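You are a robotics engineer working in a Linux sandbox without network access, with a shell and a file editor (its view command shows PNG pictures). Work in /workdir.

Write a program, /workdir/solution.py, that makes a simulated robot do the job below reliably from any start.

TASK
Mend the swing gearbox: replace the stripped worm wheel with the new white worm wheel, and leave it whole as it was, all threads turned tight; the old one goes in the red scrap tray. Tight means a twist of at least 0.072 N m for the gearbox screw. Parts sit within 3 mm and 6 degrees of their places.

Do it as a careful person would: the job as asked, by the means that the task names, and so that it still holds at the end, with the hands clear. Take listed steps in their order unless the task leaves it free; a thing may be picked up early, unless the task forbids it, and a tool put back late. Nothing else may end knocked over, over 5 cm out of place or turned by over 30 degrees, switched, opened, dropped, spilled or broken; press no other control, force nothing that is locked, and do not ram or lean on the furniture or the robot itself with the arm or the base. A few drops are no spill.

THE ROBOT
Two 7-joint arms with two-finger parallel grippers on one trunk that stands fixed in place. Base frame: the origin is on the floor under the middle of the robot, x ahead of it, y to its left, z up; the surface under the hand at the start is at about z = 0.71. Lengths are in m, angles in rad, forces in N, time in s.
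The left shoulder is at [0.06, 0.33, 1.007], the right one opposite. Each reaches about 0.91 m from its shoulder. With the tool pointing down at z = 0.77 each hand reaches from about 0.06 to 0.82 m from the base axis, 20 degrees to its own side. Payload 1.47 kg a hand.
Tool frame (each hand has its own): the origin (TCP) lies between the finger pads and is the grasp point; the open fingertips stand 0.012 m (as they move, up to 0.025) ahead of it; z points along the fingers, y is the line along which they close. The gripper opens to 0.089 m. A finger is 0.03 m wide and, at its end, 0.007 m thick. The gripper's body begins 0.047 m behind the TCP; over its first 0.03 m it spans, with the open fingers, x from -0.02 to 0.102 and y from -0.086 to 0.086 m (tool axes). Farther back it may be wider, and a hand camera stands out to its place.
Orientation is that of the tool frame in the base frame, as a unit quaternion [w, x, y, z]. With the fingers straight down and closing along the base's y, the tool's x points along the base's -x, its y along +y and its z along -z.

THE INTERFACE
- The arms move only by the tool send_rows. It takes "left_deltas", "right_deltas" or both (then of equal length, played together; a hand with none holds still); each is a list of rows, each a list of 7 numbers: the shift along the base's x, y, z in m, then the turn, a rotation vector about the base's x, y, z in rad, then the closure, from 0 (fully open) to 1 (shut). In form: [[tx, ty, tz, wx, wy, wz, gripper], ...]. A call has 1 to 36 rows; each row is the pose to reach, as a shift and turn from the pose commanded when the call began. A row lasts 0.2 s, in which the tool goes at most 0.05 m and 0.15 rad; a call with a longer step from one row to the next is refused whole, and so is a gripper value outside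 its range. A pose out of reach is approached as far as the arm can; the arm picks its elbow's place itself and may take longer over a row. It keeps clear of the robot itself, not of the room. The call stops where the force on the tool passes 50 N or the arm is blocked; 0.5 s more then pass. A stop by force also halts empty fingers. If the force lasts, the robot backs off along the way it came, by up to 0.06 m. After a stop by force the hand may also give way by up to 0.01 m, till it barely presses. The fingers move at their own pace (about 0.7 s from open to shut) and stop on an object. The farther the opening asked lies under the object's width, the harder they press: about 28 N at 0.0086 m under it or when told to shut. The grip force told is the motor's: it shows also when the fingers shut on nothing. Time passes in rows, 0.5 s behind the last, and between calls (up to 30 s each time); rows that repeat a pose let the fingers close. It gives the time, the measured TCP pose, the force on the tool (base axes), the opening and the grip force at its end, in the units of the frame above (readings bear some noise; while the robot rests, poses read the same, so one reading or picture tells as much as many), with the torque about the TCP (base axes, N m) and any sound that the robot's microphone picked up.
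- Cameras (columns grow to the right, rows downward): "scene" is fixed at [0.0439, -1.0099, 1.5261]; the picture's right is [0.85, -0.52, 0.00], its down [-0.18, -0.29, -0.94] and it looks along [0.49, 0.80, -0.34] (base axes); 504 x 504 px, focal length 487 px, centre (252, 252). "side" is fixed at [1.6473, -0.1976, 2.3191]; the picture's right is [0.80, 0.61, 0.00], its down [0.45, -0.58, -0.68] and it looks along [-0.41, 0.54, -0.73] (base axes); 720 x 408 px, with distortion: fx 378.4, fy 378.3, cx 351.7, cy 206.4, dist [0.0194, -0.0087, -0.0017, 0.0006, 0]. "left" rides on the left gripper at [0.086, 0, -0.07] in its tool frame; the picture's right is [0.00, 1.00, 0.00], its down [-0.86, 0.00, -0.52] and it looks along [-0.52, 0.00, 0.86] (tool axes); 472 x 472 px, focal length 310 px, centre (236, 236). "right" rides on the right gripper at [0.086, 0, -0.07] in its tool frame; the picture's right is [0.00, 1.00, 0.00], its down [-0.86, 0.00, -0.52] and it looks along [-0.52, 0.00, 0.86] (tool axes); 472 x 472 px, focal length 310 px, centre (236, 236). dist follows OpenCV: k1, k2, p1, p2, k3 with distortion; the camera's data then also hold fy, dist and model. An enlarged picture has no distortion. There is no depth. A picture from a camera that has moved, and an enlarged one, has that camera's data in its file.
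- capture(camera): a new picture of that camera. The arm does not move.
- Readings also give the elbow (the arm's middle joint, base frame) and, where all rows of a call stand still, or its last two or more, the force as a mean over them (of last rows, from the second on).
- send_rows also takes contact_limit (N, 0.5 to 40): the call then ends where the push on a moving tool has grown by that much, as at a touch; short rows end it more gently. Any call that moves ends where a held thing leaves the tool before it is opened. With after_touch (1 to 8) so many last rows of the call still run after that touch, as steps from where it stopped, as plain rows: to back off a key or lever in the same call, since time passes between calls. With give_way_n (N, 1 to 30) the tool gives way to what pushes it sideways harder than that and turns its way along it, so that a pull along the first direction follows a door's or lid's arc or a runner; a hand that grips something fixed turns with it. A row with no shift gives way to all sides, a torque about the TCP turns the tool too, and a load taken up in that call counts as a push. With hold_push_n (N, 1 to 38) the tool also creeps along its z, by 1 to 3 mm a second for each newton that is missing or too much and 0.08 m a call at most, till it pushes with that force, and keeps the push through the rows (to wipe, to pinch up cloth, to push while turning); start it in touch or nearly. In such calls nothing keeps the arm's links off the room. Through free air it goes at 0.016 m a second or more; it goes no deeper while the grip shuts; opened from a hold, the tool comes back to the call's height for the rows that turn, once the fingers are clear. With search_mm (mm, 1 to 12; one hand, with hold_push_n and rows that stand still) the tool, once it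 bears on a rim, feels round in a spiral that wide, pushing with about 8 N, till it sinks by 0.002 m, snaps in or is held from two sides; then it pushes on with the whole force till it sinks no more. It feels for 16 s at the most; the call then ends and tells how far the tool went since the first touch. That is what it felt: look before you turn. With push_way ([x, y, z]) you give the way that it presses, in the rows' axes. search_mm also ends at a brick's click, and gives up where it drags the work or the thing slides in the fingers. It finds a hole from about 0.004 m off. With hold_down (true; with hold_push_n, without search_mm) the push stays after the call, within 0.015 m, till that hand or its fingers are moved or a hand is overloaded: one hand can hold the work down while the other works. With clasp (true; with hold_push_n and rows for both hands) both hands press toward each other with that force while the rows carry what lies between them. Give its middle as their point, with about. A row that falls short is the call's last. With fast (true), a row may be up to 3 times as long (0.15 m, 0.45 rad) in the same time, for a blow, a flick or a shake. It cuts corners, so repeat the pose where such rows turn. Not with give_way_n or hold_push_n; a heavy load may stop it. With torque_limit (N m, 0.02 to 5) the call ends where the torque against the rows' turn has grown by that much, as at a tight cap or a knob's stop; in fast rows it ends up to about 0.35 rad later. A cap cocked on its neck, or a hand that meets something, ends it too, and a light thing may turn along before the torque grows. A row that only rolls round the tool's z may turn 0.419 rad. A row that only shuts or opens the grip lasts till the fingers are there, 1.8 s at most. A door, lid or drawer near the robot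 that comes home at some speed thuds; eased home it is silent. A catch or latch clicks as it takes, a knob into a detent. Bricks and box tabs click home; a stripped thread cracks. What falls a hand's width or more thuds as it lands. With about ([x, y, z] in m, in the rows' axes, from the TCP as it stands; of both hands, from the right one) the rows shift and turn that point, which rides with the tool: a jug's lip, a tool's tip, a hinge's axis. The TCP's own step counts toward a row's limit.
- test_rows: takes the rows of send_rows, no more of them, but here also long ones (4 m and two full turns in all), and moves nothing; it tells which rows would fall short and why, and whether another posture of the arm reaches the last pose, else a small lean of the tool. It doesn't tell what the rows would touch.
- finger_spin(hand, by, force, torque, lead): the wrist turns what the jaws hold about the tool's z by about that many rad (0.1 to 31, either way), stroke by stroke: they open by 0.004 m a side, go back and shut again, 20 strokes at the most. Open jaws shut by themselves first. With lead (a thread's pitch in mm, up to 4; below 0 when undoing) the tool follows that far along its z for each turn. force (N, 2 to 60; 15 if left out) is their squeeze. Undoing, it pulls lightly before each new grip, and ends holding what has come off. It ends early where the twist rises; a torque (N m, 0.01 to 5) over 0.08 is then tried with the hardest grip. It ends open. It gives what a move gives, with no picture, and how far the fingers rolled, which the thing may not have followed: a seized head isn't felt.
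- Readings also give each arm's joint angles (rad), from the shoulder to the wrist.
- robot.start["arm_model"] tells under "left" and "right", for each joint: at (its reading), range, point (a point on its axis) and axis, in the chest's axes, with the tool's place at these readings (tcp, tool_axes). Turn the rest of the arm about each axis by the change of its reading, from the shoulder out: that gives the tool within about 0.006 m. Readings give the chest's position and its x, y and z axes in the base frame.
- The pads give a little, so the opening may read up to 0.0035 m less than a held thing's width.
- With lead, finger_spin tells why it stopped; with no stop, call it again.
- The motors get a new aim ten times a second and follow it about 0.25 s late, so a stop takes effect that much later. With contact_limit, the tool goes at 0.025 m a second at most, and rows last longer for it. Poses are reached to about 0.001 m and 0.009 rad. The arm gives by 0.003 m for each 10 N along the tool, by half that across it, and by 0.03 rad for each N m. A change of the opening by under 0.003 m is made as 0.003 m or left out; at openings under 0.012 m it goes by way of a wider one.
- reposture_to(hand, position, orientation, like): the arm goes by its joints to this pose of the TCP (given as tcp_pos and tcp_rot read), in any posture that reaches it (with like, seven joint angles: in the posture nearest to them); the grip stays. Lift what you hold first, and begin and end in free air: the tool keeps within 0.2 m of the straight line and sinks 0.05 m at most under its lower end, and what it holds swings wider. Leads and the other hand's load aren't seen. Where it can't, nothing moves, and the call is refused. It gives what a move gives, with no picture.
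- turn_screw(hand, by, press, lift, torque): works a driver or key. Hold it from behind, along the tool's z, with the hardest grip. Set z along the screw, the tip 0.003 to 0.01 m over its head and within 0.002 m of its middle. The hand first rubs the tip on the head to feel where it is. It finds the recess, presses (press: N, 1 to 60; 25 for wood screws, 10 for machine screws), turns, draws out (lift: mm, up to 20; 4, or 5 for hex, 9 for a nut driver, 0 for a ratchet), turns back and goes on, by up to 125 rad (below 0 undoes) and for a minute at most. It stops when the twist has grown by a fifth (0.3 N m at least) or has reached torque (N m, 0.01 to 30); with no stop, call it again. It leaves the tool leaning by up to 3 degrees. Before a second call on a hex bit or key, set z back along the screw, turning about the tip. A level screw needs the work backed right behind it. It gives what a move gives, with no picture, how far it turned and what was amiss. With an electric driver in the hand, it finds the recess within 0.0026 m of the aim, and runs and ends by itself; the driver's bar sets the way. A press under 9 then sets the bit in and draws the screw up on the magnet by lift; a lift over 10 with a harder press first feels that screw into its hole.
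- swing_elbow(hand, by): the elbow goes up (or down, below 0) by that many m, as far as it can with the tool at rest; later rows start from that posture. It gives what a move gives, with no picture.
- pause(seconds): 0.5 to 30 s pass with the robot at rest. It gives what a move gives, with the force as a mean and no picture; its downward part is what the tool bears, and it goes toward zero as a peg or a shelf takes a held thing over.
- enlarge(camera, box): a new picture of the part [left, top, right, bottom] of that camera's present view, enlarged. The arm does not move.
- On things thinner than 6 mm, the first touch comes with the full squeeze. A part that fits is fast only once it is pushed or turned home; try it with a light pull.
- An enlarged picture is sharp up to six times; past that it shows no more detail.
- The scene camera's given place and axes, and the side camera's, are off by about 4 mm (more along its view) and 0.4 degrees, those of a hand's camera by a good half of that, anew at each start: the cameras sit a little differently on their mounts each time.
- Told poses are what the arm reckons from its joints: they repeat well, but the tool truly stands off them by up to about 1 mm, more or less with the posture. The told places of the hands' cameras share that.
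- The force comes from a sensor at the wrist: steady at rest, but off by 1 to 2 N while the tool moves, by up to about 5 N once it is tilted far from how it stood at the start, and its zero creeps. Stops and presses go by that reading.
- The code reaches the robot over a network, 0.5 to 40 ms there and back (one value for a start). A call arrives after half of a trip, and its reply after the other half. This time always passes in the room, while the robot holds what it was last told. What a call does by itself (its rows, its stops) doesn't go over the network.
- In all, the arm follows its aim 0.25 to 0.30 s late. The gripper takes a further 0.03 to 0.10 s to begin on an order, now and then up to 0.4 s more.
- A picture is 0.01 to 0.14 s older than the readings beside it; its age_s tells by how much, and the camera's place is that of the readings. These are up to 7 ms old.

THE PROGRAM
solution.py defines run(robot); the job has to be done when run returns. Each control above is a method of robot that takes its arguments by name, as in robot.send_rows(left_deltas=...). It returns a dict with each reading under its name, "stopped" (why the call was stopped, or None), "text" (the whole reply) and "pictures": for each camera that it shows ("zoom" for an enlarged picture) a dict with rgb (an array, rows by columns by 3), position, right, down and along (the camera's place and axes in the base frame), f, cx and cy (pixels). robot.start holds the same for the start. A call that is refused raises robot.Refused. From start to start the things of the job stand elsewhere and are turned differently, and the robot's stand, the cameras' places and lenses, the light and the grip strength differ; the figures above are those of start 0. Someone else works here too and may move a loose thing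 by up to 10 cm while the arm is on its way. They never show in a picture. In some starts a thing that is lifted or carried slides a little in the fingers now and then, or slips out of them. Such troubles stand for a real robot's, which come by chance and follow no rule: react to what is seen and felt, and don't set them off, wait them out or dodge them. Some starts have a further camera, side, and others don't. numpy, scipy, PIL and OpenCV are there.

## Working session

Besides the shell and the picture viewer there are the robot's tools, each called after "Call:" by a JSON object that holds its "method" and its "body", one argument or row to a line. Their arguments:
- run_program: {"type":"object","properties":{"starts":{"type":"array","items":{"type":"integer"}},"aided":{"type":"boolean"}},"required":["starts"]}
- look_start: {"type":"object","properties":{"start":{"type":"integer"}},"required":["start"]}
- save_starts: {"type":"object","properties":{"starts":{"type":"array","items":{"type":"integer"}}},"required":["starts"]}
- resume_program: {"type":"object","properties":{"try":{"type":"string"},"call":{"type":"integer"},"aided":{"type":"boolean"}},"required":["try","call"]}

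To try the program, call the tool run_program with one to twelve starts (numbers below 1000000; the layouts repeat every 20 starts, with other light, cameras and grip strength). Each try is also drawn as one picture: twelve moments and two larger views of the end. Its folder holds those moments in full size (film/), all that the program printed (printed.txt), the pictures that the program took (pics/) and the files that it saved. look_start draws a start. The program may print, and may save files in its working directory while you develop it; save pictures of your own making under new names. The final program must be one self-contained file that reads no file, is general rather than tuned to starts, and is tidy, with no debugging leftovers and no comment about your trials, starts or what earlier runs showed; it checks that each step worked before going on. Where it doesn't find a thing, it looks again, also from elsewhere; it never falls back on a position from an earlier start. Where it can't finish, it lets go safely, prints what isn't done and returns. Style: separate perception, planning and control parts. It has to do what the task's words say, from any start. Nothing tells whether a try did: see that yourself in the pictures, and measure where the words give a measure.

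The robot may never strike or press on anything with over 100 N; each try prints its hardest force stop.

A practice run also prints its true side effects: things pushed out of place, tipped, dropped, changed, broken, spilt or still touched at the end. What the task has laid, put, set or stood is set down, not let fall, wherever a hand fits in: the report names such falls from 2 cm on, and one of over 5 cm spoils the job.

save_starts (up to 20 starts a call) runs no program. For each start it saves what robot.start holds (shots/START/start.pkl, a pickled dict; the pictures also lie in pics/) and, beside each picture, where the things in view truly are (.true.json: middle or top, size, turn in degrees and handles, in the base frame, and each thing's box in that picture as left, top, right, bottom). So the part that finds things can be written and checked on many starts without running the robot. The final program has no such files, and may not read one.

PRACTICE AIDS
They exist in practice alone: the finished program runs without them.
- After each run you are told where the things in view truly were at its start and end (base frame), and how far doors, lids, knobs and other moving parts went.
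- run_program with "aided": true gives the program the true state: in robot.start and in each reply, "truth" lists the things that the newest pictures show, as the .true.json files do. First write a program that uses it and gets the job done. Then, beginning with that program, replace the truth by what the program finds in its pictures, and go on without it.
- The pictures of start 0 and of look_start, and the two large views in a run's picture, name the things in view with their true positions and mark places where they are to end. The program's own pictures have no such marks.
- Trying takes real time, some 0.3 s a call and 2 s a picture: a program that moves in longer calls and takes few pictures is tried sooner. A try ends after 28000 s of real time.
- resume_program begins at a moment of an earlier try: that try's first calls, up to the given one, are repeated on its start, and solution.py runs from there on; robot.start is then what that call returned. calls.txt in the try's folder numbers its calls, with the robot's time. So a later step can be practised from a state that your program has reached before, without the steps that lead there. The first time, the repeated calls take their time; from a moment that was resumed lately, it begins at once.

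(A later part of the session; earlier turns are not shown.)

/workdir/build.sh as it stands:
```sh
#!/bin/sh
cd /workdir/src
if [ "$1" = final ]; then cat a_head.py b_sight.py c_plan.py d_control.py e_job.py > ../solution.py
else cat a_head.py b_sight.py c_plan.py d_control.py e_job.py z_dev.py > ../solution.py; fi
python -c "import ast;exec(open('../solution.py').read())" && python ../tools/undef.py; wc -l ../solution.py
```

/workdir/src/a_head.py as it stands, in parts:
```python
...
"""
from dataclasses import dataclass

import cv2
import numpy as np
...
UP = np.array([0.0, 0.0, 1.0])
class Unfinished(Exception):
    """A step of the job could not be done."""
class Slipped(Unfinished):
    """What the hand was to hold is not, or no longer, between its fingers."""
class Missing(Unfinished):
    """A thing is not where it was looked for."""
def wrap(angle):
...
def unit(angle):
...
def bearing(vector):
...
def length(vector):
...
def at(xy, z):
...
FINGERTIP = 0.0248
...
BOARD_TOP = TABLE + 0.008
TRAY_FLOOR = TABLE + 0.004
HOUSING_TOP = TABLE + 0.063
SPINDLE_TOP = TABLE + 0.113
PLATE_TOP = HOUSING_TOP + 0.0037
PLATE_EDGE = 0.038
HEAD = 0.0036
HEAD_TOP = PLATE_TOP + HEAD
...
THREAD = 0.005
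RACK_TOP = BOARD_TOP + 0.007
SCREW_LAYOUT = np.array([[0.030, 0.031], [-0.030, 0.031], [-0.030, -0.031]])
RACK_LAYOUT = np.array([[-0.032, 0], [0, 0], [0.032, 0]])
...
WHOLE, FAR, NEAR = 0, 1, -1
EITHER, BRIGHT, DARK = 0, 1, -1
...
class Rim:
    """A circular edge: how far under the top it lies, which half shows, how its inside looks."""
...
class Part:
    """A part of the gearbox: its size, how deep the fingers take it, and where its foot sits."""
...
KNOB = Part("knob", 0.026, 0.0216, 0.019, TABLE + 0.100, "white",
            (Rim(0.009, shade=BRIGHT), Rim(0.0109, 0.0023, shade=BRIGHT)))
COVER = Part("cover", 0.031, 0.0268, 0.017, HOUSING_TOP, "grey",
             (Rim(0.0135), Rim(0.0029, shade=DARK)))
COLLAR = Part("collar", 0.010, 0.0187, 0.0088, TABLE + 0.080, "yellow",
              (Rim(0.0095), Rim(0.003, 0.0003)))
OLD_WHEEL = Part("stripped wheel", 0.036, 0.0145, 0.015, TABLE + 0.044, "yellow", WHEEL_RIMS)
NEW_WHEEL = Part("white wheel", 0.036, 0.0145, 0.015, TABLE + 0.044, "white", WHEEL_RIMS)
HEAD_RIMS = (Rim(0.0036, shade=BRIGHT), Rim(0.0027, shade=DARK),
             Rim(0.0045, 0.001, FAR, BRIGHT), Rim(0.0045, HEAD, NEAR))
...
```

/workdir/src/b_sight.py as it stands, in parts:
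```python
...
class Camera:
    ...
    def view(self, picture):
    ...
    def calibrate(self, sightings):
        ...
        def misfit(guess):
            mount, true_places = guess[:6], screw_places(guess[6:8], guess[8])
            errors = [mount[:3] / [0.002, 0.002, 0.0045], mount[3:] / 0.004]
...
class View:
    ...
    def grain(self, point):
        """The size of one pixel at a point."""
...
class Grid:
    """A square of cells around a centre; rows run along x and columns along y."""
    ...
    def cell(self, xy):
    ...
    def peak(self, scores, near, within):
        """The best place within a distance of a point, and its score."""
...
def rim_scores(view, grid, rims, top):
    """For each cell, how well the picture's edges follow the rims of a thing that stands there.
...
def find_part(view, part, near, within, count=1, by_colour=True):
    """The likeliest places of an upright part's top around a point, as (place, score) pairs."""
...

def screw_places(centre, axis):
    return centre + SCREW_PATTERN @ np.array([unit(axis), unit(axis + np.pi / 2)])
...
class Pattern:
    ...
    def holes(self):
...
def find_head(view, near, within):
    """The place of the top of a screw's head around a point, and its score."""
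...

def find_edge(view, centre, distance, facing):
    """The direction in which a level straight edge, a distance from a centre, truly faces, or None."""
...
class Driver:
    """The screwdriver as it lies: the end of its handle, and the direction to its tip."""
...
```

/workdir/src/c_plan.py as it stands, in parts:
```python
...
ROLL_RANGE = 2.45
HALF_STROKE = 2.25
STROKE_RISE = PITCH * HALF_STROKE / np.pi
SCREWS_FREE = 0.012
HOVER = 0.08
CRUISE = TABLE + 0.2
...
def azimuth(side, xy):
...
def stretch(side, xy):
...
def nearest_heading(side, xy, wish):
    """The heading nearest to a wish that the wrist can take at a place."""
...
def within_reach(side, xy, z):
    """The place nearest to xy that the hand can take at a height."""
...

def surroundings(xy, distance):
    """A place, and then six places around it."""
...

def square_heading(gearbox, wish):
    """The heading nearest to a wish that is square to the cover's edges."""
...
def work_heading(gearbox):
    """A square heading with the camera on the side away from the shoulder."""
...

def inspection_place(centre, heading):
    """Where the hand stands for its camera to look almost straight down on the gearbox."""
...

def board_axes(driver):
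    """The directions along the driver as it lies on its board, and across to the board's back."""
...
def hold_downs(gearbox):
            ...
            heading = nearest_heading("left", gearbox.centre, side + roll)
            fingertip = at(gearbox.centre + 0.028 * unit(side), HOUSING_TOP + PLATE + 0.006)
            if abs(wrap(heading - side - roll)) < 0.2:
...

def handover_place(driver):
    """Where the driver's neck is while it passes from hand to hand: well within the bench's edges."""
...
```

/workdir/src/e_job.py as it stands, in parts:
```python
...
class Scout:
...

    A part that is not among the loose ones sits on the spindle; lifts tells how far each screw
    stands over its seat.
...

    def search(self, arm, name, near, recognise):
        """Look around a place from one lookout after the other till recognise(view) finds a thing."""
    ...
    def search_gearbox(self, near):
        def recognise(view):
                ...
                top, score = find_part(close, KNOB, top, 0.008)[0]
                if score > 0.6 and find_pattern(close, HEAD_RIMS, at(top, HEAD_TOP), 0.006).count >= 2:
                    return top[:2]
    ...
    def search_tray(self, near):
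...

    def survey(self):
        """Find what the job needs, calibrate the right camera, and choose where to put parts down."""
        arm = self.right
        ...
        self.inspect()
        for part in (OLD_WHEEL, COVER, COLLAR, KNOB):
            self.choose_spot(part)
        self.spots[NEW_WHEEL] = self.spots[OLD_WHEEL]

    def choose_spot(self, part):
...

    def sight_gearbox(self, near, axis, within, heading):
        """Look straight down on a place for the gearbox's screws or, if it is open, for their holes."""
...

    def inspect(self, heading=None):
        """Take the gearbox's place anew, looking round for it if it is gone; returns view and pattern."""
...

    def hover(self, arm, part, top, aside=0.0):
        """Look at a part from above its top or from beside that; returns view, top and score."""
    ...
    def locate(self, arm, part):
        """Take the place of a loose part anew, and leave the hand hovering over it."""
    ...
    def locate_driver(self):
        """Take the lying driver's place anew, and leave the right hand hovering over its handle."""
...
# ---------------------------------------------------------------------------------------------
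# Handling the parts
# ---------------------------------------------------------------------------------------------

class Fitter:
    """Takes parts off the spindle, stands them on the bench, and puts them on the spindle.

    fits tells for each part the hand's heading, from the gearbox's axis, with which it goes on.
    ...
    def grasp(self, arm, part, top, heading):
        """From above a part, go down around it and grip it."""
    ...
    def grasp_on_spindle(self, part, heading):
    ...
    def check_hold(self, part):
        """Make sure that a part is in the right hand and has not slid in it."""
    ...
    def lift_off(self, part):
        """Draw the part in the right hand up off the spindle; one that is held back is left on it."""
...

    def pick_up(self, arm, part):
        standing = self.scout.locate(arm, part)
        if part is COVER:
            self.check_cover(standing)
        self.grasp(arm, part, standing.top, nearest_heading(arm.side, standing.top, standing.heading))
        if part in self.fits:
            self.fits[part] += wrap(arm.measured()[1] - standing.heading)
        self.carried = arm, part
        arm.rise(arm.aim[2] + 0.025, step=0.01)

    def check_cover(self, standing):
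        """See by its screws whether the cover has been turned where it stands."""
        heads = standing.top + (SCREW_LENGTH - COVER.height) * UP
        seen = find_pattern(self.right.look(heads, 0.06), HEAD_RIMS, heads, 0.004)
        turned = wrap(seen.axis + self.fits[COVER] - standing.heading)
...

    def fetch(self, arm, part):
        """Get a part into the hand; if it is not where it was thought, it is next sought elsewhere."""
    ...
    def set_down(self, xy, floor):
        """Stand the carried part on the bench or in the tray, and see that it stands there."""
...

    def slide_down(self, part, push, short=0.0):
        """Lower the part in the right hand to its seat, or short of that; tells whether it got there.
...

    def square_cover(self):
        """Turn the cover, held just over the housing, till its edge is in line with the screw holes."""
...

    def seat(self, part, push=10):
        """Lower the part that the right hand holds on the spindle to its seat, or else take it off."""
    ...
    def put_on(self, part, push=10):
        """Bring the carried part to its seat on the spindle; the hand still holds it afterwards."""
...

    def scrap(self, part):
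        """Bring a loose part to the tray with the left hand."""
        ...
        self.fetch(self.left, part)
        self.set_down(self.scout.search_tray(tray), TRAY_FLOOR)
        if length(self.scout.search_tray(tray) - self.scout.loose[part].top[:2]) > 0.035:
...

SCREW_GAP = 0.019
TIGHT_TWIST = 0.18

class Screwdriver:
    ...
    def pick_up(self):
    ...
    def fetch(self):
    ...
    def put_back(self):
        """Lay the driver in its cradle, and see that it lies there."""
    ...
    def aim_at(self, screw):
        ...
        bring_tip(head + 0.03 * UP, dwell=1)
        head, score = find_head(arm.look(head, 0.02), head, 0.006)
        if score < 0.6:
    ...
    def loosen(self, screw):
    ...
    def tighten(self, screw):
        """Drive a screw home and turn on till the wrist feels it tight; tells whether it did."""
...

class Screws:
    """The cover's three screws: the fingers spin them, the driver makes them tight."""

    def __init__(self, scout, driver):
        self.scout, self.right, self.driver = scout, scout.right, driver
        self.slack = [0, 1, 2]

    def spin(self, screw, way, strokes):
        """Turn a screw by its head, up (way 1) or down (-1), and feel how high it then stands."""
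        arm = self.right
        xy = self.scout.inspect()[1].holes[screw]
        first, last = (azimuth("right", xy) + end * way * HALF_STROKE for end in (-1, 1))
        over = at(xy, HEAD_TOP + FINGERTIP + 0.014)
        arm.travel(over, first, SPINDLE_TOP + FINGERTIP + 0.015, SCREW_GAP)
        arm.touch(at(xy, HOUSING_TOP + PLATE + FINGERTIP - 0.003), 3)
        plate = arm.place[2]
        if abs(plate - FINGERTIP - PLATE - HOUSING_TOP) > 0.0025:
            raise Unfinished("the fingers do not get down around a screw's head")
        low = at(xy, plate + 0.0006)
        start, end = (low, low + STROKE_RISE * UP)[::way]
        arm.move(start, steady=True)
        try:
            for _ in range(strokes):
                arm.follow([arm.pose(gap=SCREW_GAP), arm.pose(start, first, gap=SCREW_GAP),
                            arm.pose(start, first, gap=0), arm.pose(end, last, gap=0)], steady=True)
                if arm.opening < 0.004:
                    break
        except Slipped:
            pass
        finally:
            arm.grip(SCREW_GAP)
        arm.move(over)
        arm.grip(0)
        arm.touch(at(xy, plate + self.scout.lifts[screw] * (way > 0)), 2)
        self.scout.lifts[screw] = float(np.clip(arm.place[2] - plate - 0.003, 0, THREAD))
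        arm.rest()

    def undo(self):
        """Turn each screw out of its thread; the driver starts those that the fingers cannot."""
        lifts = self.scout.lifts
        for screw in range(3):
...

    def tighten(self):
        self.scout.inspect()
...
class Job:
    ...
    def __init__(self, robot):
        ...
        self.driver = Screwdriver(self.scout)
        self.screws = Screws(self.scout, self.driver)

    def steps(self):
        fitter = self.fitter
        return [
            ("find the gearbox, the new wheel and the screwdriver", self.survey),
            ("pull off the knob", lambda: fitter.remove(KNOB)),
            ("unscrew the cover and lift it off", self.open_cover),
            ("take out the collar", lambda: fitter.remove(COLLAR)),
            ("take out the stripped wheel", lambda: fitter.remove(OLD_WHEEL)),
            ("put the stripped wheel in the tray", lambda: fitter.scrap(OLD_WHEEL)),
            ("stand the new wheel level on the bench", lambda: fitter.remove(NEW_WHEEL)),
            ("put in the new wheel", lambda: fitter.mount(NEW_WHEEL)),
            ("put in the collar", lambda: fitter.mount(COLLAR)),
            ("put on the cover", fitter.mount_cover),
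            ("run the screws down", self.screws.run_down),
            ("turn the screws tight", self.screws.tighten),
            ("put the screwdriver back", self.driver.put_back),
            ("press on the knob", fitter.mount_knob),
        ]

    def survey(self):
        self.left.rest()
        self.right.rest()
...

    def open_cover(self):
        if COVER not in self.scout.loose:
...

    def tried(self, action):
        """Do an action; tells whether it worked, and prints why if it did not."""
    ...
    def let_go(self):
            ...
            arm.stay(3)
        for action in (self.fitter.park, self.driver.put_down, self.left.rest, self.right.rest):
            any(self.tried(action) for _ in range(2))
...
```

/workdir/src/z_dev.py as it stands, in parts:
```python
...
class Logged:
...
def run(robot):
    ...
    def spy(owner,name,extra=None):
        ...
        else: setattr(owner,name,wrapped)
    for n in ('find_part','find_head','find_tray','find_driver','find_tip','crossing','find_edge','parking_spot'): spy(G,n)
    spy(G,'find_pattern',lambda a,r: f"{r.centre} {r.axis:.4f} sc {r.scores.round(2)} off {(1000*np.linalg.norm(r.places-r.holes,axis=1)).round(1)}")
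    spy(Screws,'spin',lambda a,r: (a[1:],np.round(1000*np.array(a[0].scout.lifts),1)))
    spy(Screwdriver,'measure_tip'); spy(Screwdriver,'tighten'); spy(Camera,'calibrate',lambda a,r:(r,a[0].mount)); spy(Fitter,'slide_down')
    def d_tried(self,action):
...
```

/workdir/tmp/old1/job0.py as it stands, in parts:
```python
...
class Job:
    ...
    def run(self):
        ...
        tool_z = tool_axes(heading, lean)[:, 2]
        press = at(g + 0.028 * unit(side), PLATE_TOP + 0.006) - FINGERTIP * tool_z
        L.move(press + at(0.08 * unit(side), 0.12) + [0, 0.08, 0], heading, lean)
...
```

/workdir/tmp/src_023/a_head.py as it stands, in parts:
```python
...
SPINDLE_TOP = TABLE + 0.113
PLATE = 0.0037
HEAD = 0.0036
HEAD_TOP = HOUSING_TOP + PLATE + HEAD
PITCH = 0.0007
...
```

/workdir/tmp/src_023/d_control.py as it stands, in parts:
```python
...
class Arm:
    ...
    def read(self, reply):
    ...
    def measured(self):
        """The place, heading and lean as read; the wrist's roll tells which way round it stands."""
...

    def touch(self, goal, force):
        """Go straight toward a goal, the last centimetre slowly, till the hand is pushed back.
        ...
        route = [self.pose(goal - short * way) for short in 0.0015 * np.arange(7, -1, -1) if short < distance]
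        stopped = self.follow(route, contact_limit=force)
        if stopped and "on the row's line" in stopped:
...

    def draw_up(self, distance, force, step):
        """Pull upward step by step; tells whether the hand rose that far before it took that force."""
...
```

```bash
cd /workdir && for r in runs/02[1-5]_*; do awk -v r=$r '/^>> /{w=$0} w ~ /mount_knob>(put_on>(touch|seat|slide)|stay|draw)/ && /^[0-9]/ {print r,$0}' $r/log.txt ; done | grep -v "enlarge" | sed 's/send_ //; s/contact_limit/cl/; s/stopped in row/stop/; s/ J [^n]*n=/ n=/; s/runs.//; s/the right tool went since the first touch//' | cut -c1-190 | head -70
```

```text
023_start108 404 935 r 0.4993 -0.0804 0.8485 h-0.126 F 0.9 0.2 -0.1 Tz 0.03 o 0.0216 n=7 cl=6 
023_start108 405 937 r 0.4998 -0.0799 0.8436 h-0.126 F 0.9 0.2 0.4 Tz 0.03 o 0.0216 n=8 cl=6 stop 8 (right hand): touch
023_start108 406 938 r 0.4998 -0.0799 0.8436 h-0.126 F 0.7 0.4 0.2 Tz 0.03 o 0.0216 n=1 
023_start108 407 939 r 0.4997 -0.0801 0.8445 h-0.126 F 0.7 0.4 -0.4 Tz 0.02 o 0.0216 n=1 
023_start108 408 940 r 0.4996 -0.0802 0.8456 h-0.126 F 0.6 0.2 -0.3 Tz 0.03 o 0.0216 n=1 
023_start108 409 940 r 0.4996 -0.0802 0.8456 h-0.126 F 0.5 0.4 -0.3 Tz 0.03 o 0.0216 n=1 
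023_start108 410 941 r 0.4996 -0.0798 0.8468 h-0.126 F 0.5 0.3 -0.2 Tz 0.02 o 0.0216 n=1 
023_start108 412 945 r 0.5039 -0.081 0.8292 h-0.128 F -11.1 -9.2 38.2 Tz 0.06 o 0.0212 n=11 hold_push_n=38 heard: snap
023_start108 413 946 r 0.504 -0.081 0.8292 h-0.128 F -10.9 -9.0 38.2 Tz 0.06 o 0.0212 n=1 
023_start108 414 946 r 0.504 -0.0809 0.8292 h-0.128 F -10.1 -8.7 36.5 Tz 0.06 o 0.0212 n=1 
023_start108 415 947 r 0.504 -0.0809 0.8292 h-0.128 F -9.3 -8.2 34.4 Tz 0.06 o 0.0212 n=1 
023_start108 416 948 r 0.504 -0.0809 0.8292 h-0.128 F -9.3 -8.4 34.4 Tz 0.07 o 0.0212 n=1 
023_start108 417 949 r 0.504 -0.0809 0.8291 h-0.128 F -8.3 -7.6 32.6 Tz 0.04 o 0.0212 n=1 
023_start108 418 950 r 0.504 -0.0809 0.8291 h-0.128 F -7.4 -7.1 30.3 Tz 0.06 o 0.0212 n=1 
023_start108 419 950 r 0.504 -0.0809 0.8291 h-0.128 F -7.4 -7.3 30.5 Tz 0.06 o 0.0212 n=1 
023_start108 420 951 r 0.504 -0.0809 0.8291 h-0.128 F -6.5 -6.6 28.5 Tz 0.03 o 0.0212 n=1 
023_start108 421 952 r 0.504 -0.0809 0.8291 h-0.128 F -5.5 -6.2 26.3 Tz 0.06 o 0.0212 n=1 
023_start108 422 953 r 0.504 -0.0809 0.8291 h-0.128 F -4.5 -5.8 24.7 Tz 0.04 o 0.0212 n=1 
023_start108 423 954 r 0.504 -0.0809 0.8291 h-0.128 F -4.7 -5.7 24.5 Tz 0.03 o 0.0212 n=1 
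023_start108 424 954 r 0.504 -0.0809 0.8291 h-0.128 F -3.6 -5.1 22.6 Tz 0.03 o 0.0212 n=1 
023_start108 425 955 r 0.504 -0.0809 0.8291 h-0.128 F -2.8 -4.7 20.4 Tz 0.05 o 0.0212 n=1 
023_start108 426 956 r 0.504 -0.0809 0.8291 h-0.128 F -2.9 -4.6 20.5 Tz 0.04 o 0.0212 n=1 
023_start108 427 957 r 0.504 -0.0809 0.8291 h-0.128 F -1.9 -4.2 18.4 Tz 0.03 o 0.0212 n=1 
023_start108 428 958 r 0.504 -0.0809 0.8291 h-0.128 F -0.9 -3.6 16.5 Tz 0.04 o 0.0212 n=1 
023_start108 429 958 r 0.504 -0.0809 0.8291 h-0.128 F -1.0 -3.6 16.5 Tz 0.04 o 0.0212 n=1 
023_start108 430 959 r 0.504 -0.0809 0.8291 h-0.128 F 0.1 -3.2 14.3 Tz 0.04 o 0.0212 n=1 
023_start108 431 960 r 0.504 -0.0809 0.8291 h-0.128 F 0.8 -2.6 12.4 Tz 0.03 o 0.0212 n=1 
023_start108 432 961 r 0.504 -0.0809 0.8291 h-0.128 F 2.0 -2.2 10.5 Tz 0.02 o 0.0212 n=1 
023_start108 433 962 r 0.504 -0.0809 0.8291 h-0.128 F 1.9 -2.1 10.3 Tz 0.04 o 0.0212 n=1 
023_start108 434 962 r 0.504 -0.0809 0.8291 h-0.128 F 3.0 -1.7 8.4 Tz 0.04 o 0.0212 n=1 
023_start108 435 963 r 0.5039 -0.081 0.8291 h-0.128 F 4.2 -0.9 6.1 Tz -0.06 o 0.0212 n=1 
023_start108 436 964 r 0.5039 -0.081 0.8291 h-0.124 F 3.6 -1.0 6.5 Tz 0.02 o 0.0212 n=1 
023_start108 437 965 r 0.5039 -0.081 0.8291 h-0.124 F 4.8 -0.4 4.2 Tz 0.03 o 0.0212 n=1 
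023_start108 438 966 r 0.5039 -0.081 0.8291 h-0.124 F 5.9 0.1 2.1 Tz 0.05 o 0.0212 n=1 
023_start108 439 966 r 0.5039 -0.081 0.8291 h-0.124 F 5.9 0.0 2.3 Tz 0.04 o 0.0212 n=1 
023_start108 440 967 r 0.5039 -0.081 0.8291 h-0.124 F 6.9 0.5 0.3 Tz 0.03 o 0.0212 n=1 
023_start108 441 968 r 0.5039 -0.081 0.8291 h-0.124 F 7.8 1.1 -1.6 Tz 0.05 o 0.0212 n=1 
023_start108 442 969 r 0.5033 -0.0812 0.8313 h-0.124 F 6.1 -0.2 0.2 Tz 0.02 o 0.0212 n=1 heard: pop
023_start110 457 1068 r 0.4708 -0.056 0.8526 h-1.002 F 0.0 0.6 1.7 Tz -0.01 o 0.0216 n=7 cl=6 stop 7 (right hand): touch
023_start110 458 1070 r 0.4708 -0.0561 0.8526 h-1.002 F 0.0 0.6 1.4 Tz -0.01 o 0.0216 n=8 cl=6 stop 3 (right hand): touch
023_start110 459 1073 r 0.4699 -0.0563 0.8418 h-0.994 F 0.5 0.8 2.0 Tz -0.02 o 0.0216 n=11 hold_push_n=36 search_mm=3 : [-0.0008, -0.0002, -0.0107] | heard: snap | stop 11 (right hand): it s
023_start110 460 1074 r 0.4699 -0.0564 0.8418 h-0.994 F 0.5 1.2 1.9 Tz -0.03 o 0.0216 n=3 cl=6 stop 3 (right hand): touch
023_start110 461 1075 r 0.4699 -0.0564 0.8418 h-0.994 F 1.5 1.9 -0.7 Tz -0.04 o 0.0216 n=1 
023_start110 462 1076 r 0.4699 -0.0564 0.8418 h-0.994 F 1.1 1.6 -1.5 Tz -0.03 o 0.0216 n=1 
023_start110 463 1076 r 0.4699 -0.0564 0.8418 h-0.994 F 1.6 2.0 -4.4 Tz -0.03 o 0.0216 n=1 
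025_start123 422 982 r 0.4633 -0.1494 0.8525 h-0.845 F -0.6 0.1 0.0 Tz 0.0 o 0.0216 n=7 cl=6 stop 7 (right hand): touch
025_start123 423 983 r 0.4633 -0.1493 0.8525 h-0.845 F -0.7 0.0 0.0 Tz 0.01 o 0.0216 n=8 cl=6 stop 2 (right hand): touch
025_start123 424 987 r 0.4618 -0.1486 0.8409 h-0.849 F 0.5 1.3 -0.6 Tz 0.0 o 0.0216 n=11 hold_push_n=36 search_mm=3 : [-0.0015, 0.0005, -0.0114] | heard: snap | stop 11 (right hand): it sank
025_start123 425 988 r 0.4618 -0.1486 0.8409 h-0.849 F 0.0 0.7 0.3 Tz -0.01 o 0.0216 n=3 cl=6 stop 3 (right hand): touch
025_start123 426 989 r 0.4618 -0.1486 0.8409 h-0.849 F 1.1 1.0 -2.6 Tz -0.01 o 0.0216 n=1 
025_start125 426 1012 r 0.5322 -0.0006 0.849 h-1.052 F -0.3 -0.3 0.0 Tz 0.03 o 0.0211 n=7 cl=6 
025_start125 427 1014 r 0.533 -0.0004 0.8432 h-1.052 F -0.2 -0.5 0.4 Tz 0.03 o 0.0211 n=8 cl=6 stop 8 (right hand): touch
025_start125 428 1015 r 0.5327 -0.0003 0.8442 h-1.052 F -0.1 -0.4 -0.2 Tz 0.03 o 0.0211 n=1 
025_start125 429 1016 r 0.5328 -0.0003 0.8444 h-1.052 F -0.2 -0.4 -0.2 Tz 0.03 o 0.0211 n=1 
025_start125 430 1017 r 0.5328 -0.0006 0.8453 h-1.052 F -0.3 -0.3 -0.3 Tz 0.03 o 0.0211 n=1 
025_start125 431 1017 r 0.5326 -0.0007 0.8455 h-1.052 F -0.4 -0.4 -0.2 Tz 0.03 o 0.0211 n=1 
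025_start125 432 1018 r 0.5328 -0.0006 0.8462 h-1.052 F -0.3 -0.2 -0.1 Tz 0.02 o 0.0211 n=1 
025_start125 433 1019 r 0.5326 -0.0007 0.8472 h-1.052 F -0.6 0.3 0.2 Tz 0.02 o 0.0211 n=1 
025_start125 435 1022 r 0.5327 0.0 0.8285 h-1.052 F -19.2 -12.4 38.7 Tz 0.02 o 0.0211 n=11 hold_push_n=38 heard: snap
025_start125 436 1023 r 0.5327 0.0 0.8285 h-1.052 F -18.6 -11.7 37.0 Tz 0.02 o 0.0211 n=1 
025_start125 437 1024 r 0.5327 0.0 0.8285 h-1.052 F -18.4 -11.8 37.0 Tz 0.03 o 0.0211 n=1 
025_start125 438 1025 r 0.5327 0.0 0.8285 h-1.052 F -17.7 -11.2 35.4 Tz 0.02 o 0.0211 n=1 
025_start125 439 1026 r 0.5328 0.0 0.8285 h-1.052 F -16.8 -10.5 33.6 Tz 0.02 o 0.0211 n=1 
025_start125 440 1026 r 0.5328 0.0 0.8285 h-1.052 F -16.1 -10.0 32.0 Tz 0.01 o 0.0211 n=1 
025_start125 441 1027 r 0.5328 0.0 0.8284 h-1.052 F -16.1 -10.1 31.9 Tz 0.03 o 0.0211 n=1 
025_start125 442 1028 r 0.5328 0.0 0.8285 h-1.052 F -15.3 -9.5 30.2 Tz 0.03 o 0.0211 n=1 
025_start125 443 1029 r 0.5328 0.0 0.8285 h-1.052 F -14.3 -8.9 28.6 Tz 0.04 o 0.0211 n=1 
025_start125 444 1029 r 0.5328 0.0 0.8284 h-1.052 F -14.3 -8.8 28.6 Tz 0.02 o 0.0211 n=1 
025_start125 445 1030 r 0.5328 0.0 0.8284 h-1.052 F -13.6 -8.1 26.9 Tz 0.02 o 0.0211 n=1 
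025_start125 446 1031 r 0.5328 0.0 0.8284 h-1.052 F -12.6 -7.5 25.0 Tz 0.03 o 0.0211 n=1 awk: fatal: cannot open file `runs/022_start103/log.txt' for reading: No such file or directory
```

```bash
cd /workdir && for r in runs/02[0-5]_*; do [ -f $r/log.txt ] && awk -v r=$r '/^>> /{w=$0} w ~ /slide_down>stay\[(white|collar)/ && /^[0-9]/ {print r,w; print prev; print $0} /^[0-9]/{prev=$0}' $r/log.txt ; done | sed 's/send_ //; s/contact_limit/cl/; s/stopped in row/stop/; s/ J [^n]*n=/ n=/; s/runs.//; s/the right tool went since the first touch//' | cut -c1-190 | head -30; grep -h "heard" runs/02*/log.txt | grep -o "heard: [a-z ,]*" | sort | uniq -c
```

```text
025_start131 >> mount>put_on>seat>slide_down>stay[white wheel]
211 489 r 0.3952 -0.1365 0.8675 h0.758 F -0.1 0.3 -0.2 Tz 0.0 o 0.0144 n=9 cl=6 stop 1 (right hand): touch
212 504 r 0.3954 -0.1391 0.8 h0.764 F -0.2 0.4 1.0 Tz 0.0 o 0.0148 n=11 hold_push_n=10 search_mm=3 : [0.0002, -0.0014, -0.0002] | stop 11 (right hand): it sank and bears again, or is held fr
025_start138 >> mount>put_on>seat>slide_down>stay[collar]
238 515 r 0.3501 -0.0405 0.847 h0.780 F -0.1 0.0 -0.4 Tz -0.01 o 0.0184 n=8 cl=6 stop 1 (right hand): touch
239 534 r 0.3495 -0.0404 0.8167 h0.781 F -1.0 -1.4 8.1 Tz -0.02 o 0.0184 n=11 hold_push_n=10 search_mm=3 : [-0.0004, -0.0002, -0.0006]
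     41 heard: pop
      3 heard: snap
      2 heard: snap 
      1 heard: thud
      3 heard: thud 
      3 heard: thud, thud
```

```bash
cd /workdir && cp -r src tmp/src_027 && cat > tmp/e1.py <<'E'
exec(open('/workdir/tools/edit.py').read())
span(A,'HEAD_RIMS =',None,'''SCREW = Part("screw", 0.015, 0.0087, 0.006, HEAD_TOP + THREAD - 0.015, "grey",
             (Rim(0.0036, shade=BRIGHT), Rim(0.0027, shade=DARK),
              Rim(0.0045, 0.001, FAR, BRIGHT), Rim(0.0045, HEAD, NEAR)), slack=0.0065)
THREADED_HOLE = (Rim(0.0024, shade=DARK),)
PLAIN_HOLE = (Rim(0.0028, shade=DARK),)

''')
sub(A,'PLATE_TOP = HOUSING_TOP + 0.0037\n','PLATE = 0.0037\nPLATE_TOP = HOUSING_TOP + PLATE\n')
sub(B,'screw_places(guess[6:8], guess[8])','laid_out(SCREW_LAYOUT, guess[6:8], guess[8])')
span(B,'def screw_places','def find_edge','''def laid_out(layout, centre, axis):
    return centre + layout @ np.array([unit(axis), unit(axis + np.pi / 2)])


@dataclass
class Pattern:
    """Three screws or screw holes: the pose that fits them, and where and how well each is seen.

    The gearbox's centre is its spindle, and its axis points from there to the motor.
    """
    centre: np.ndarray
    axis: float
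    holes: np.ndarray
    places: np.ndarray
    scores: np.ndarray

    @property
    def visible(self):
        return self.scores > 0.6

    @property
    def count(self):
        return int(np.sum(self.visible))


def find_pattern(view, layout, marks, near, within, axis=None):
    """A layout of three marks, each given as (rims, height), around a place and turned about like axis."""
    grid = Grid(near, within + 0.052, max(0.8 * view.grain(at(near, marks[0][1])), 0.00025))
    play = 0.0008 + grid.step
    levels = {mark: rim_scores(view, grid, *mark) for mark in set(marks)}
    scores = [levels[mark] for mark in marks]
    window = np.ones((2 * int(play / grid.step) + 1,) * 2)
    spread = np.array([cv2.dilate(np.sqrt(level.clip(0, 1)), window) for level in scores])
    centres = Grid(near, within, play).places.reshape(-1, 1, 2)
    swing = np.clip(within / 0.04, 0.3, 0.7)
    angles = np.arange(-np.pi, np.pi, 0.02) if axis is None else axis + np.arange(-swing, swing, 0.02)
    fits = np.array([spread[(range(3), *grid.cell(laid_out(layout, centres, angle)))].sum(axis=1)
                     for angle in angles])
    best_angle, best_centre = np.unravel_index(np.argmax(fits), fits.shape)
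    guesses = laid_out(layout, centres[best_centre], angles[best_angle])
    places, peaks = map(np.array, zip(*(grid.peak(level, guess, 2 * play) for level, guess in zip(scores, guesses))))
    weights = 2000 * peaks.clip(0.05, 1)[:, None] ** 2
    pose = least_squares(lambda p: ((laid_out(layout, p[:2], p[2]) - places) * weights).ravel(),
                         [*centres[best_centre, 0], angles[best_angle]], loss="soft_l1").x
    return Pattern(pose[:2], pose[2], laid_out(layout, pose[:2], pose[2]), places, peaks)


''')
sub(C,'SCREWS_FREE = 0.012\n','')
sub(C,'HOUSING_TOP + PLATE + 0.006','PLATE_TOP + 0.006')
span(C,'def surroundings','def square_heading','''def surroundings(xy, distance, rings=1):
    """A place, and then rings of places around it that lie about a distance apart."""
    return [xy] + [xy + ring * distance * unit(k * np.pi / 3 / ring)
                   for ring in range(1, rings + 1) for k in range(6 * ring)]


''')
span(C,'def inspection_place','def board_axes','''def screw_heading(gearbox, screw):
    """A heading at which both fingers pass by the cover's boss on their way to a screw."""
    ahead = azimuth("right", gearbox.holes[screw])
    return ahead + wrap(2 * (bearing(gearbox.holes[screw] - gearbox.centre) - ahead)) / 2


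def cover_heading(gearbox, cover):
    """A heading square to the loose cover's edges that suits the wrist there and on the gearbox."""
    fits = work_heading(gearbox) - gearbox.axis + np.array([0, -1, 1, 2]) * np.pi / 2
    return next(cover.axis + fit for fit in fits
                if all(abs(wrap(pose.axis + fit - azimuth("right", pose.centre))) < ROLL_RANGE - 0.1
                       for pose in (gearbox, cover)))


def inspection_place(centre, heading, z):
    """Where the hand stands for its camera to look almost straight down on a place at a height."""
    return within_reach("right", centre - 0.048 * unit(heading), max(z + 0.138, CRUISE - 0.03))


''')
sub(C,'def handover_place','''def rack_place(driver):
    """Where on the board the middle of the screw rack is to be expected."""
    return driver.butt + [0.152, 0.093] @ board_axes(driver)


def handover_place''')
span(D,'    def touch(','    def draw_up','''    def touch(self, goal, force, slow=0.011):
        """Go straight toward a goal, the last stretch slowly, till the hand is pushed back.

        Tells whether it was.
        """
        start, heading, lean, _ = self.pose()
        distance = max(length(goal - start), 1e-6)
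        way = (goal - start) / distance
        route = [self.pose(goal - short * way) for short in np.arange(0, min(slow, distance), 0.0015)[::-1]]
        stopped = self.follow(route, contact_limit=force)
        if stopped and "on the row's line" in stopped:
            self.origin = (start + way * ((self.place - start) @ way), heading, lean)
            self.aim, self.heading, self.lean = self.origin
        return bool(stopped)

    def feel_down(self, z, force, spacing, borne=True):
        """Lower what the hand holds to a height at which it is borne, or which it only passes.

        Where it catches, the hand tries a little to one side after the other. Tells whether it got there.
        """
        caught, places = np.inf, []
        while True:
            self.touch(at(self.aim, z - 0.004 * borne), force, slow=np.inf)
            if self.place[2] < z + 0.0015:
                return self.place[2] > z - 0.003
            if self.place[2] < caught - 0.0015:
                caught, places = self.place[2], surroundings(self.aim[:2], spacing, rings=2)[1:]
            if not places:
                return False
            free = self.aim[2] + 0.0015
            self.follow([self.pose(at(self.aim, free)), *[self.pose(at(places.pop(0), free))] * 2], steady=True)

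''')
E
python tmp/e1.py && echo ok
```

```text
ok
```

```bash
cd /workdir && cat > tmp/e2.py <<'E'
exec(open('/workdir/tools/edit.py').read())
span(J,'    A part that is not among the loose','    def search(self','''    A part that is not among the loose ones sits on the spindle. lifts tells for each screw in the
    gearbox how far it stands over its seat; racked names the screws that stand in the rack.
    """

    def __init__(self, left, right):
        self.left, self.right = left, right
        self.gearbox = self.driver = self.bench = None
        self.lifts = {0: 0.0, 1: 0.0, 2: 0.0}
        self.racked = set()
        self.loose = {}
        self.spots = {}
        self.blocked = []

''')
sub(J,'find_pattern(close, HEAD_RIMS, at(top, HEAD_TOP), 0.006)','find_pattern(close, SCREW_LAYOUT, self.marks(), top[:2], 0.006)')
sub(J,'''(OLD_WHEEL, COVER, COLLAR, KNOB):
            self.choose_spot(part)
        self.spots[NEW_WHEEL] = self.spots[OLD_WHEEL]
''','''(OLD_WHEEL, COVER, COLLAR, KNOB, NEW_WHEEL):
            self.choose_spot(part)
''')
span(J,'    def sight_gearbox','    def inspect(self','''    def marks(self):
        """What there is to see at each of the gearbox's three screw holes, and at what height."""
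        hole = (THREADED_HOLE, HOUSING_TOP) if COVER in self.loose else (PLAIN_HOLE, PLATE_TOP)
        return [(SCREW.rims, HEAD_TOP + self.lifts[screw]) if screw in self.lifts else hole for screw in range(3)]

    def sight(self, layout, marks, near, within, axis, heading):
        """Look straight down on a place for a pattern; returns view and pattern."""
        arm = self.right
        arm.travel(inspection_place(near[:2], heading, near[2]), heading)
        view = arm.look(near, within + 0.05)
        return view, find_pattern(view, layout, marks, near[:2], within, axis)

    def sight_gearbox(self, near, axis, within, heading):
        return self.sight(SCREW_LAYOUT, self.marks(), at(near, PLATE_TOP), within, axis, heading)

''')
sub(J,'    def hover(self','''    def inspect_rack(self):
        """The screw rack as it is now, and the heading to work at it with."""
        marks = [(SCREW.rims, BOARD_TOP + SCREW.height) if screw in self.racked else (PLAIN_HOLE, RACK_TOP)
                 for screw in range(3)]
        for aside in (0, 1, -1):
            near, axis = at(rack_place(self.driver), RACK_TOP), self.driver.direction
            heading = nearest_heading("right", near, axis + aside)
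            seen = self.sight(RACK_LAYOUT, marks, near, 0.014, axis, heading)[1]
            if seen.count == 3 or aside and seen.count == 2:
                return seen, heading
            self.locate_driver()
        raise Missing("the screw rack is not to be seen")

    def inspect_cover(self):
        """The loose cover's pose, by its three screw holes."""
        plate = self.loose[COVER].top + (PLATE - COVER.height) * UP
        for aside in (0, 1.2, -1.2):
            heading = nearest_heading("right", plate, self.loose[COVER].heading + aside)
            seen = self.sight(SCREW_LAYOUT, [(PLAIN_HOLE, plate[2])] * 3, plate, 0.005, None, heading)[1]
            if seen.count == 3:
                return seen
        raise Missing("the cover's screw holes are not to be seen")

    def hover(self''')
span(J,'    def pick_up(self, arm, part):','    def fetch(self, arm','''    def pick_up(self, arm, part):
        standing = self.scout.locate(arm, part)
        if part is COVER:
            cover = self.scout.inspect_cover()
            standing.heading = cover_heading(self.scout.gearbox, cover)
            self.fits[part] = standing.heading - cover.axis
            self.scout.locate(arm, part)
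        self.grasp(arm, part, standing.top, nearest_heading(arm.side, standing.top, standing.heading))
        if part in self.fits:
            self.fits[part] += wrap(arm.measured()[1] - standing.heading)
        self.carried = arm, part
        arm.rise(arm.aim[2] + 0.025, step=0.01)

''')
span(J,'    def slide_down','    def square_cover','')
span(J,'    def seat(self','    def scrap(self','''    def put_on(self, part):
        """Bring the carried part to its seat on the spindle; the hand still holds it afterwards."""
        arm, scout = self.right, self.scout
        gearbox = scout.inspect()[1]
        heading = nearest_heading("right", gearbox.centre, gearbox.axis + self.fits[part]) if part in self.fits else None
        arm.move(at(gearbox.centre, part.clear), heading)
        self.check_hold(part)
        arm.move(at(gearbox.centre, SPINDLE_TOP + 0.004 + part.hang), dwell=1)
        del scout.loose[part]
        self.carried = None
        seat = part.seat + part.hang
        if part is COVER and arm.feel_down(seat + 0.008, 4, 0.001, borne=False):
            self.square_cover()
        if not arm.feel_down(seat + SNAP_WAY * (part is KNOB), 4, 0.001):
            self.lift_off(part)
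            raise Unfinished(f"the {part.name} does not go down to its seat")

    def release(self, part):
        self.right.grip(part.open_gap)
        self.right.rise(CRUISE)

    def remove(self, part):
        self.fetch(self.right, part)
        self.park()

    def mount(self, part):
        self.fetch(self.right, part)
        self.put_on(part)
        self.release(part)

    def mount_cover(self):
        """Put the cover on, and see that its holes lie over the threaded ones."""
        self.fetch(self.right, COVER)
        self.put_on(COVER)
        self.release(COVER)
        housing = self.scout.gearbox
        seen = self.scout.sight_gearbox(housing.centre, housing.axis, 0.005, work_heading(housing))[1]
        if seen.count < 3 or abs(wrap(seen.axis - housing.axis)) > 0.025:
            self.grasp_on_spindle(COVER, work_heading(housing))
            self.lift_off(COVER)
            raise Unfinished("the cover's holes do not lie over the threaded ones")

    def mount_knob(self):
        """Press the knob down till it snaps home, and try it with a light pull."""
        arm = self.right
        self.fetch(arm, KNOB)
        self.put_on(KNOB)
        resting = arm.aim
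        while "snap" not in arm.reply["text"] and arm.pull > -40 and arm.place[2] > resting[2] - 0.008:
            arm.move(arm.aim - 0.001 * UP, steady=True)
        seated = at(resting, arm.place[2])
        arm.move(seated, step=0.003, dwell=1, steady=True)
        fast = not arm.draw_up(0.003, 2.5, 0.0007)
        arm.move(seated, steady=True)
        self.release(KNOB)
        if not fast:
            raise Unfinished("the knob does not snap home")

''')
sub(J,'''        self.set_down(self.scout.search_tray(tray), TRAY_FLOOR)''','''        self.left.rise(part.clear)
        self.set_down(self.scout.search_tray(tray), TRAY_FLOOR)''')
sub(J,'''# Handling the parts
# ---------------------------------------------------------------------------------------------
''','''# Handling the parts
# ---------------------------------------------------------------------------------------------

SNAP_WAY = 0.0015

''')
sub(J,'SCREW_GAP = 0.019\n','')
sub(J,'head, score = find_head(arm.look(head, 0.02), head, 0.006)','head, score = find_part(arm.look(head, 0.02), SCREW, head, 0.006, by_colour=False)[0]')
span(J,'class Screws:','    def tighten(self):','''class Screws:
    """The cover's three screws: the fingers spin and carry them, the driver makes them tight."""

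    def __init__(self, scout, fitter, driver):
        self.scout, self.right, self.fitter, self.driver = scout, scout.right, fitter, driver
        self.carried = None
        self.slack = [0, 1, 2]

    def spin(self, screw, way, strokes):
        """Turn a screw by its head, up (way 1) or down (-1), and feel how high it then stands."""
        arm, gap = self.right, SCREW.open_gap
        gearbox = self.scout.inspect()[1]
        xy, heading = gearbox.holes[screw], screw_heading(gearbox, screw)
        first, last = (azimuth("right", xy) + end * way * HALF_STROKE for end in (-1, 1))
        over = at(xy, HEAD_TOP + FINGERTIP + 0.014)
        arm.travel(over, heading, SPINDLE_TOP + FINGERTIP + 0.015, gap)
        arm.touch(at(xy, PLATE_TOP + FINGERTIP - 0.003), 3)
        plate = arm.place[2]
        if abs(plate - FINGERTIP - PLATE_TOP) > 0.0025:
            raise Unfinished("the fingers do not get down around a screw's head")
        low = at(xy, plate + 0.0006)
        start, end = (low, low + STROKE_RISE * UP)[::way]
        arm.move(start, steady=True)
        try:
            for _ in range(strokes):
                arm.follow([arm.pose(gap=gap), arm.pose(start, first, gap=gap),
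                            arm.pose(start, first, gap=0), arm.pose(end, last, gap=0)], steady=True)
                if arm.opening < 0.004:
                    break
        except Slipped:
            pass
        finally:
            arm.grip(gap)
        arm.move(over)
        arm.grip(0)
        arm.touch(at(xy, plate + self.scout.lifts[screw] * (way > 0)), 2)
        self.scout.lifts[screw] = float(np.clip(arm.place[2] - plate - 0.003, 0, THREAD))
        arm.rest()

    def undo(self, screw):
        """Turn a screw out of its thread; the driver starts one that the fingers cannot."""
        lifts = self.scout.lifts
        for tries in range(1, 7):
            before = lifts[screw]
            self.spin(screw, 1, max(3, int((THREAD - before) / STROKE_RISE) + 2))
            if lifts[screw] > THREAD - 0.0008:
                return
            if tries >= 3 and lifts[screw] < before + 0.0005:
                self.driver.fetch()
                self.driver.loosen(screw)
                self.driver.put_back()
        raise Unfinished("a screw does not come loose")

    def pluck(self, screw, top, heading):
        """Draw a screw out of its hole by its head; one that is held back is left there."""
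        arm = self.right
        arm.travel(top + (FINGERTIP + 0.03) * UP, heading, gap=SCREW.open_gap)
        self.fitter.grasp(arm, SCREW, top, heading)
        start = arm.aim
        if arm.touch(start + 0.012 * UP, 3) or arm.pull > 2:
            arm.move(start, step=0.002)
            arm.grip(SCREW.open_gap)
            raise Unfinished("a screw does not come out of its hole")
        self.scout.lifts.pop(screw, None)
        self.scout.racked.discard(screw)
        self.carried = screw

    def insert(self, xy, seat, heading):
        """Stand the carried screw in a hole."""
        arm = self.right
        arm.travel(at(xy, seat + SCREW.hang + 0.012), heading)
        if not arm.holds(SCREW.width):
            raise Slipped("a screw has slipped from the hand")
        if not arm.feel_down(seat + SCREW.hang, 2, 0.0009):
            arm.rise(CRUISE)
            raise Unfinished("a screw does not go into its hole")
        arm.grip(SCREW.open_gap)
        self.carried = None
        arm.rise(CRUISE)

    def park(self):
        """Stand the carried screw, if there is one, in the rack."""
        screw = self.carried
        if screw is not None:
            rack, heading = self.scout.inspect_rack()
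            self.insert(rack.holes[screw], BOARD_TOP, heading)
            self.scout.racked.add(screw)

    def take_out(self, screw):
        scout = self.scout
        if screw in scout.lifts:
            self.undo(screw)
            gearbox = scout.inspect()[1]
            self.pluck(screw, at(gearbox.holes[screw], HEAD_TOP + THREAD), screw_heading(gearbox, screw))
        self.park()

    def put_in(self, screw):
        """Stand a screw in its hole of the gearbox and spin it most of the way home."""
        scout = self.scout
        if screw in scout.racked:
            rack, heading = scout.inspect_rack()
            self.pluck(screw, at(rack.places[screw], BOARD_TOP + SCREW.height), heading)
        if self.carried is not None:
            gearbox = scout.inspect()[1]
            self.insert(gearbox.holes[screw], SCREW.seat, screw_heading(gearbox, screw))
            scout.lifts[screw] = THREAD
        for _ in range(3):
            self.spin(screw, -1, int(scout.lifts[screw] / STROKE_RISE) - 1)
            if scout.lifts[screw] < THREAD / 2:
                return
        raise Unfinished("a screw does not take its thread")

''')
sub(J,'Screws(self.scout, self.driver)','Screws(self.scout, self.fitter, self.driver)')
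span(J,'    def steps(self):','    def survey(self):\n        self.left.rest','''    def steps(self):
        fitter, screws = self.fitter, self.screws
        return [
            ("find the gearbox, the new wheel and the screwdriver", self.survey),
            ("stand the new wheel ready on the bench", partial(fitter.remove, NEW_WHEEL)),
            ("pull off the knob", partial(fitter.remove, KNOB)),
            *((f"take out screw {screw + 1}", partial(screws.take_out, screw)) for screw in range(3)),
            ("lift off the cover", partial(fitter.remove, COVER)),
            ("take out the collar", partial(fitter.remove, COLLAR)),
            ("take out the stripped wheel", partial(fitter.remove, OLD_WHEEL)),
            ("put the stripped wheel in the tray", partial(fitter.scrap, OLD_WHEEL)),
            ("put in the new wheel", partial(fitter.mount, NEW_WHEEL)),
            ("put in the collar", partial(fitter.mount, COLLAR)),
            ("put on the cover", fitter.mount_cover),
            *((f"put in screw {screw + 1}", partial(screws.put_in, screw)) for screw in range(3)),
            ("turn the screws tight", screws.tighten),
            ("put the screwdriver back", self.driver.put_back),
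            ("press on the knob", fitter.mount_knob),
        ]

''')
span(J,'    def open_cover','    def tried','')
sub(J,'(self.fitter.park, self.driver.put_down,','(self.fitter.park, self.screws.park, self.driver.put_down,')
sub(A,'from dataclasses import dataclass\n','from dataclasses import dataclass\nfrom functools import partial\n')
sub(Z,"'find_head',","")
sub(Z,"np.round(1000*np.array(a[0].scout.lifts),1)","{k:round(1000*v,1) for k,v in a[0].scout.lifts.items()}")
sub(Z,"spy(Fitter,'slide_down')","spy(Arm,'feel_down',lambda a,r:(r,round(1000*(a[0].place[2]-a[1]),1)))")
E
python tmp/e2.py && ./build.sh && python - <<'E'
import sys; sys.path.insert(0,'tools')
from use import *
import json,glob
for s in range(20):
    T_={}
    for f in glob.glob(f'shots/{s}/pics/*.true.json'):
        for t in json.load(open(f))['things']: T_[t['name']]=t
    d=T_['blue screwdriver']; g=T_['cream pull knob']['centre']; 
    dirn=np.radians(d['yaw']); c=np.array(d['centre'][:2]); h=np.array(d['handles'][0][:2]); dirn=bearing(c-h)
    drv=Driver(c-0.102*unit(dirn),dirn); r=rack_place(drv)
    print(s,'rack',r.round(3),'stretch %.2f'%stretch('right',r),'az %.2f'%azimuth('right',r),'dir %.2f'%dirn,'to gearbox %.2f'%length(r-g[:2]),'leaflet',T_['gearbox leaflet']['centre'][:2])
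E
```

```text
undefined [] unused ['persistent_id', 'persistent_load']
1730 ../solution.py
0 rack [ 0.56 -0.39] stretch 0.50 az -0.12 dir -1.57 to gearbox 0.25 leaflet [0.706, -0.098]Traceback (most recent call last):
  File "<stdin>", line 11, in <module>
KeyError: 'gearbox leaflet'
```

```bash
cd /workdir && python - <<'E'
import sys; sys.path.insert(0,'tools')
from use import *
import json,glob
for s in range(20):
    T_={}
    for f in glob.glob(f'shots/{s}/pics/*.true.json'):
        for t in json.load(open(f))['things']: T_[t['name']]=t
    try:
        d=T_['blue screwdriver']; g=T_['pedestal fan motor']['centre']; 
        c=np.array(d['centre'][:2]); h=np.array(d['handles'][0][:2]); dirn=bearing(c-h)
        drv=Driver(c-0.102*unit(dirn),dirn); r=rack_place(drv)
        print(s,'rack',r.round(3),'stretch %.2f'%stretch('right',r),'az %.2f'%azimuth('right',r),'dir %.2f'%dirn,'to motor %.2f'%length(r-g[:2]),'leaflet',T_.get('gearbox leaflet',{}).get('centre'))
    except KeyError as e: print(s,e)
E
```

```text
0 rack [ 0.56 -0.39] stretch 0.50 az -0.12 dir -1.57 to motor 0.30 leaflet [0.706, -0.098, 0.844]
1 rack [ 0.71 -0.23] stretch 0.65 az 0.15 dir -1.54 to motor 0.28 leaflet None
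2 rack [ 0.66 -0.29] stretch 0.60 az 0.07 dir -1.57 to motor 0.33 leaflet None
3 rack [ 0.66 -0.39] stretch 0.60 az -0.10 dir -1.57 to motor 0.35 leaflet [0.806, -0.098, 0.844]
4 rack [ 0.56 -0.34] stretch 0.50 az -0.02 dir -1.57 to motor 0.30 leaflet [0.706, -0.048, 0.844]
5 rack [ 0.65 -0.26] stretch 0.60 az 0.12 dir -1.61 to motor 0.33 leaflet None
6 rack [ 0.56 -0.34] stretch 0.50 az -0.02 dir -1.57 to motor 0.29 leaflet [0.706, -0.048, 0.844]
7 rack [ 0.66 -0.29] stretch 0.60 az 0.07 dir -1.57 to motor 0.33 leaflet [0.806, 0.002, 0.844]
8 rack [ 0.56 -0.34] stretch 0.50 az -0.03 dir -1.54 to motor 0.31 leaflet [0.706, -0.048, 0.844]
9 rack [ 0.61 -0.34] stretch 0.55 az -0.02 dir -1.57 to motor 0.33 leaflet [0.756, -0.048, 0.844]
10 rack [ 0.56 -0.29] stretch 0.50 az 0.08 dir -1.57 to motor 0.30 leaflet [0.706, 0.002, 0.844]
11 rack [ 0.56 -0.39] stretch 0.50 az -0.12 dir -1.57 to motor 0.31 leaflet [0.706, -0.098, 0.844]
12 rack [ 0.65 -0.35] stretch 0.59 az -0.03 dir -1.59 to motor 0.30 leaflet [0.806, -0.048, 0.844]
13 rack [ 0.56 -0.24] stretch 0.51 az 0.18 dir -1.57 to motor 0.31 leaflet [0.706, 0.052, 0.844]
14 rack [ 0.56 -0.39] stretch 0.50 az -0.12 dir -1.57 to motor 0.31 leaflet [0.706, -0.098, 0.844]
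15 rack [ 0.61 -0.29] stretch 0.55 az 0.07 dir -1.57 to motor 0.30 leaflet [0.756, 0.002, 0.844]
16 rack [ 0.66 -0.29] stretch 0.60 az 0.07 dir -1.57 to motor 0.30 leaflet None
17 rack [ 0.61 -0.34] stretch 0.55 az -0.02 dir -1.57 to motor 0.41 leaflet [0.756, -0.048, 0.844]
18 rack [ 0.56 -0.29] stretch 0.50 az 0.07 dir -1.54 to motor 0.34 leaflet [0.706, 0.002, 0.844]
19 rack [ 0.56 -0.29] stretch 0.50 az 0.08 dir -1.57 to motor 0.30 leaflet [0.706, 0.002, 0.844]
```

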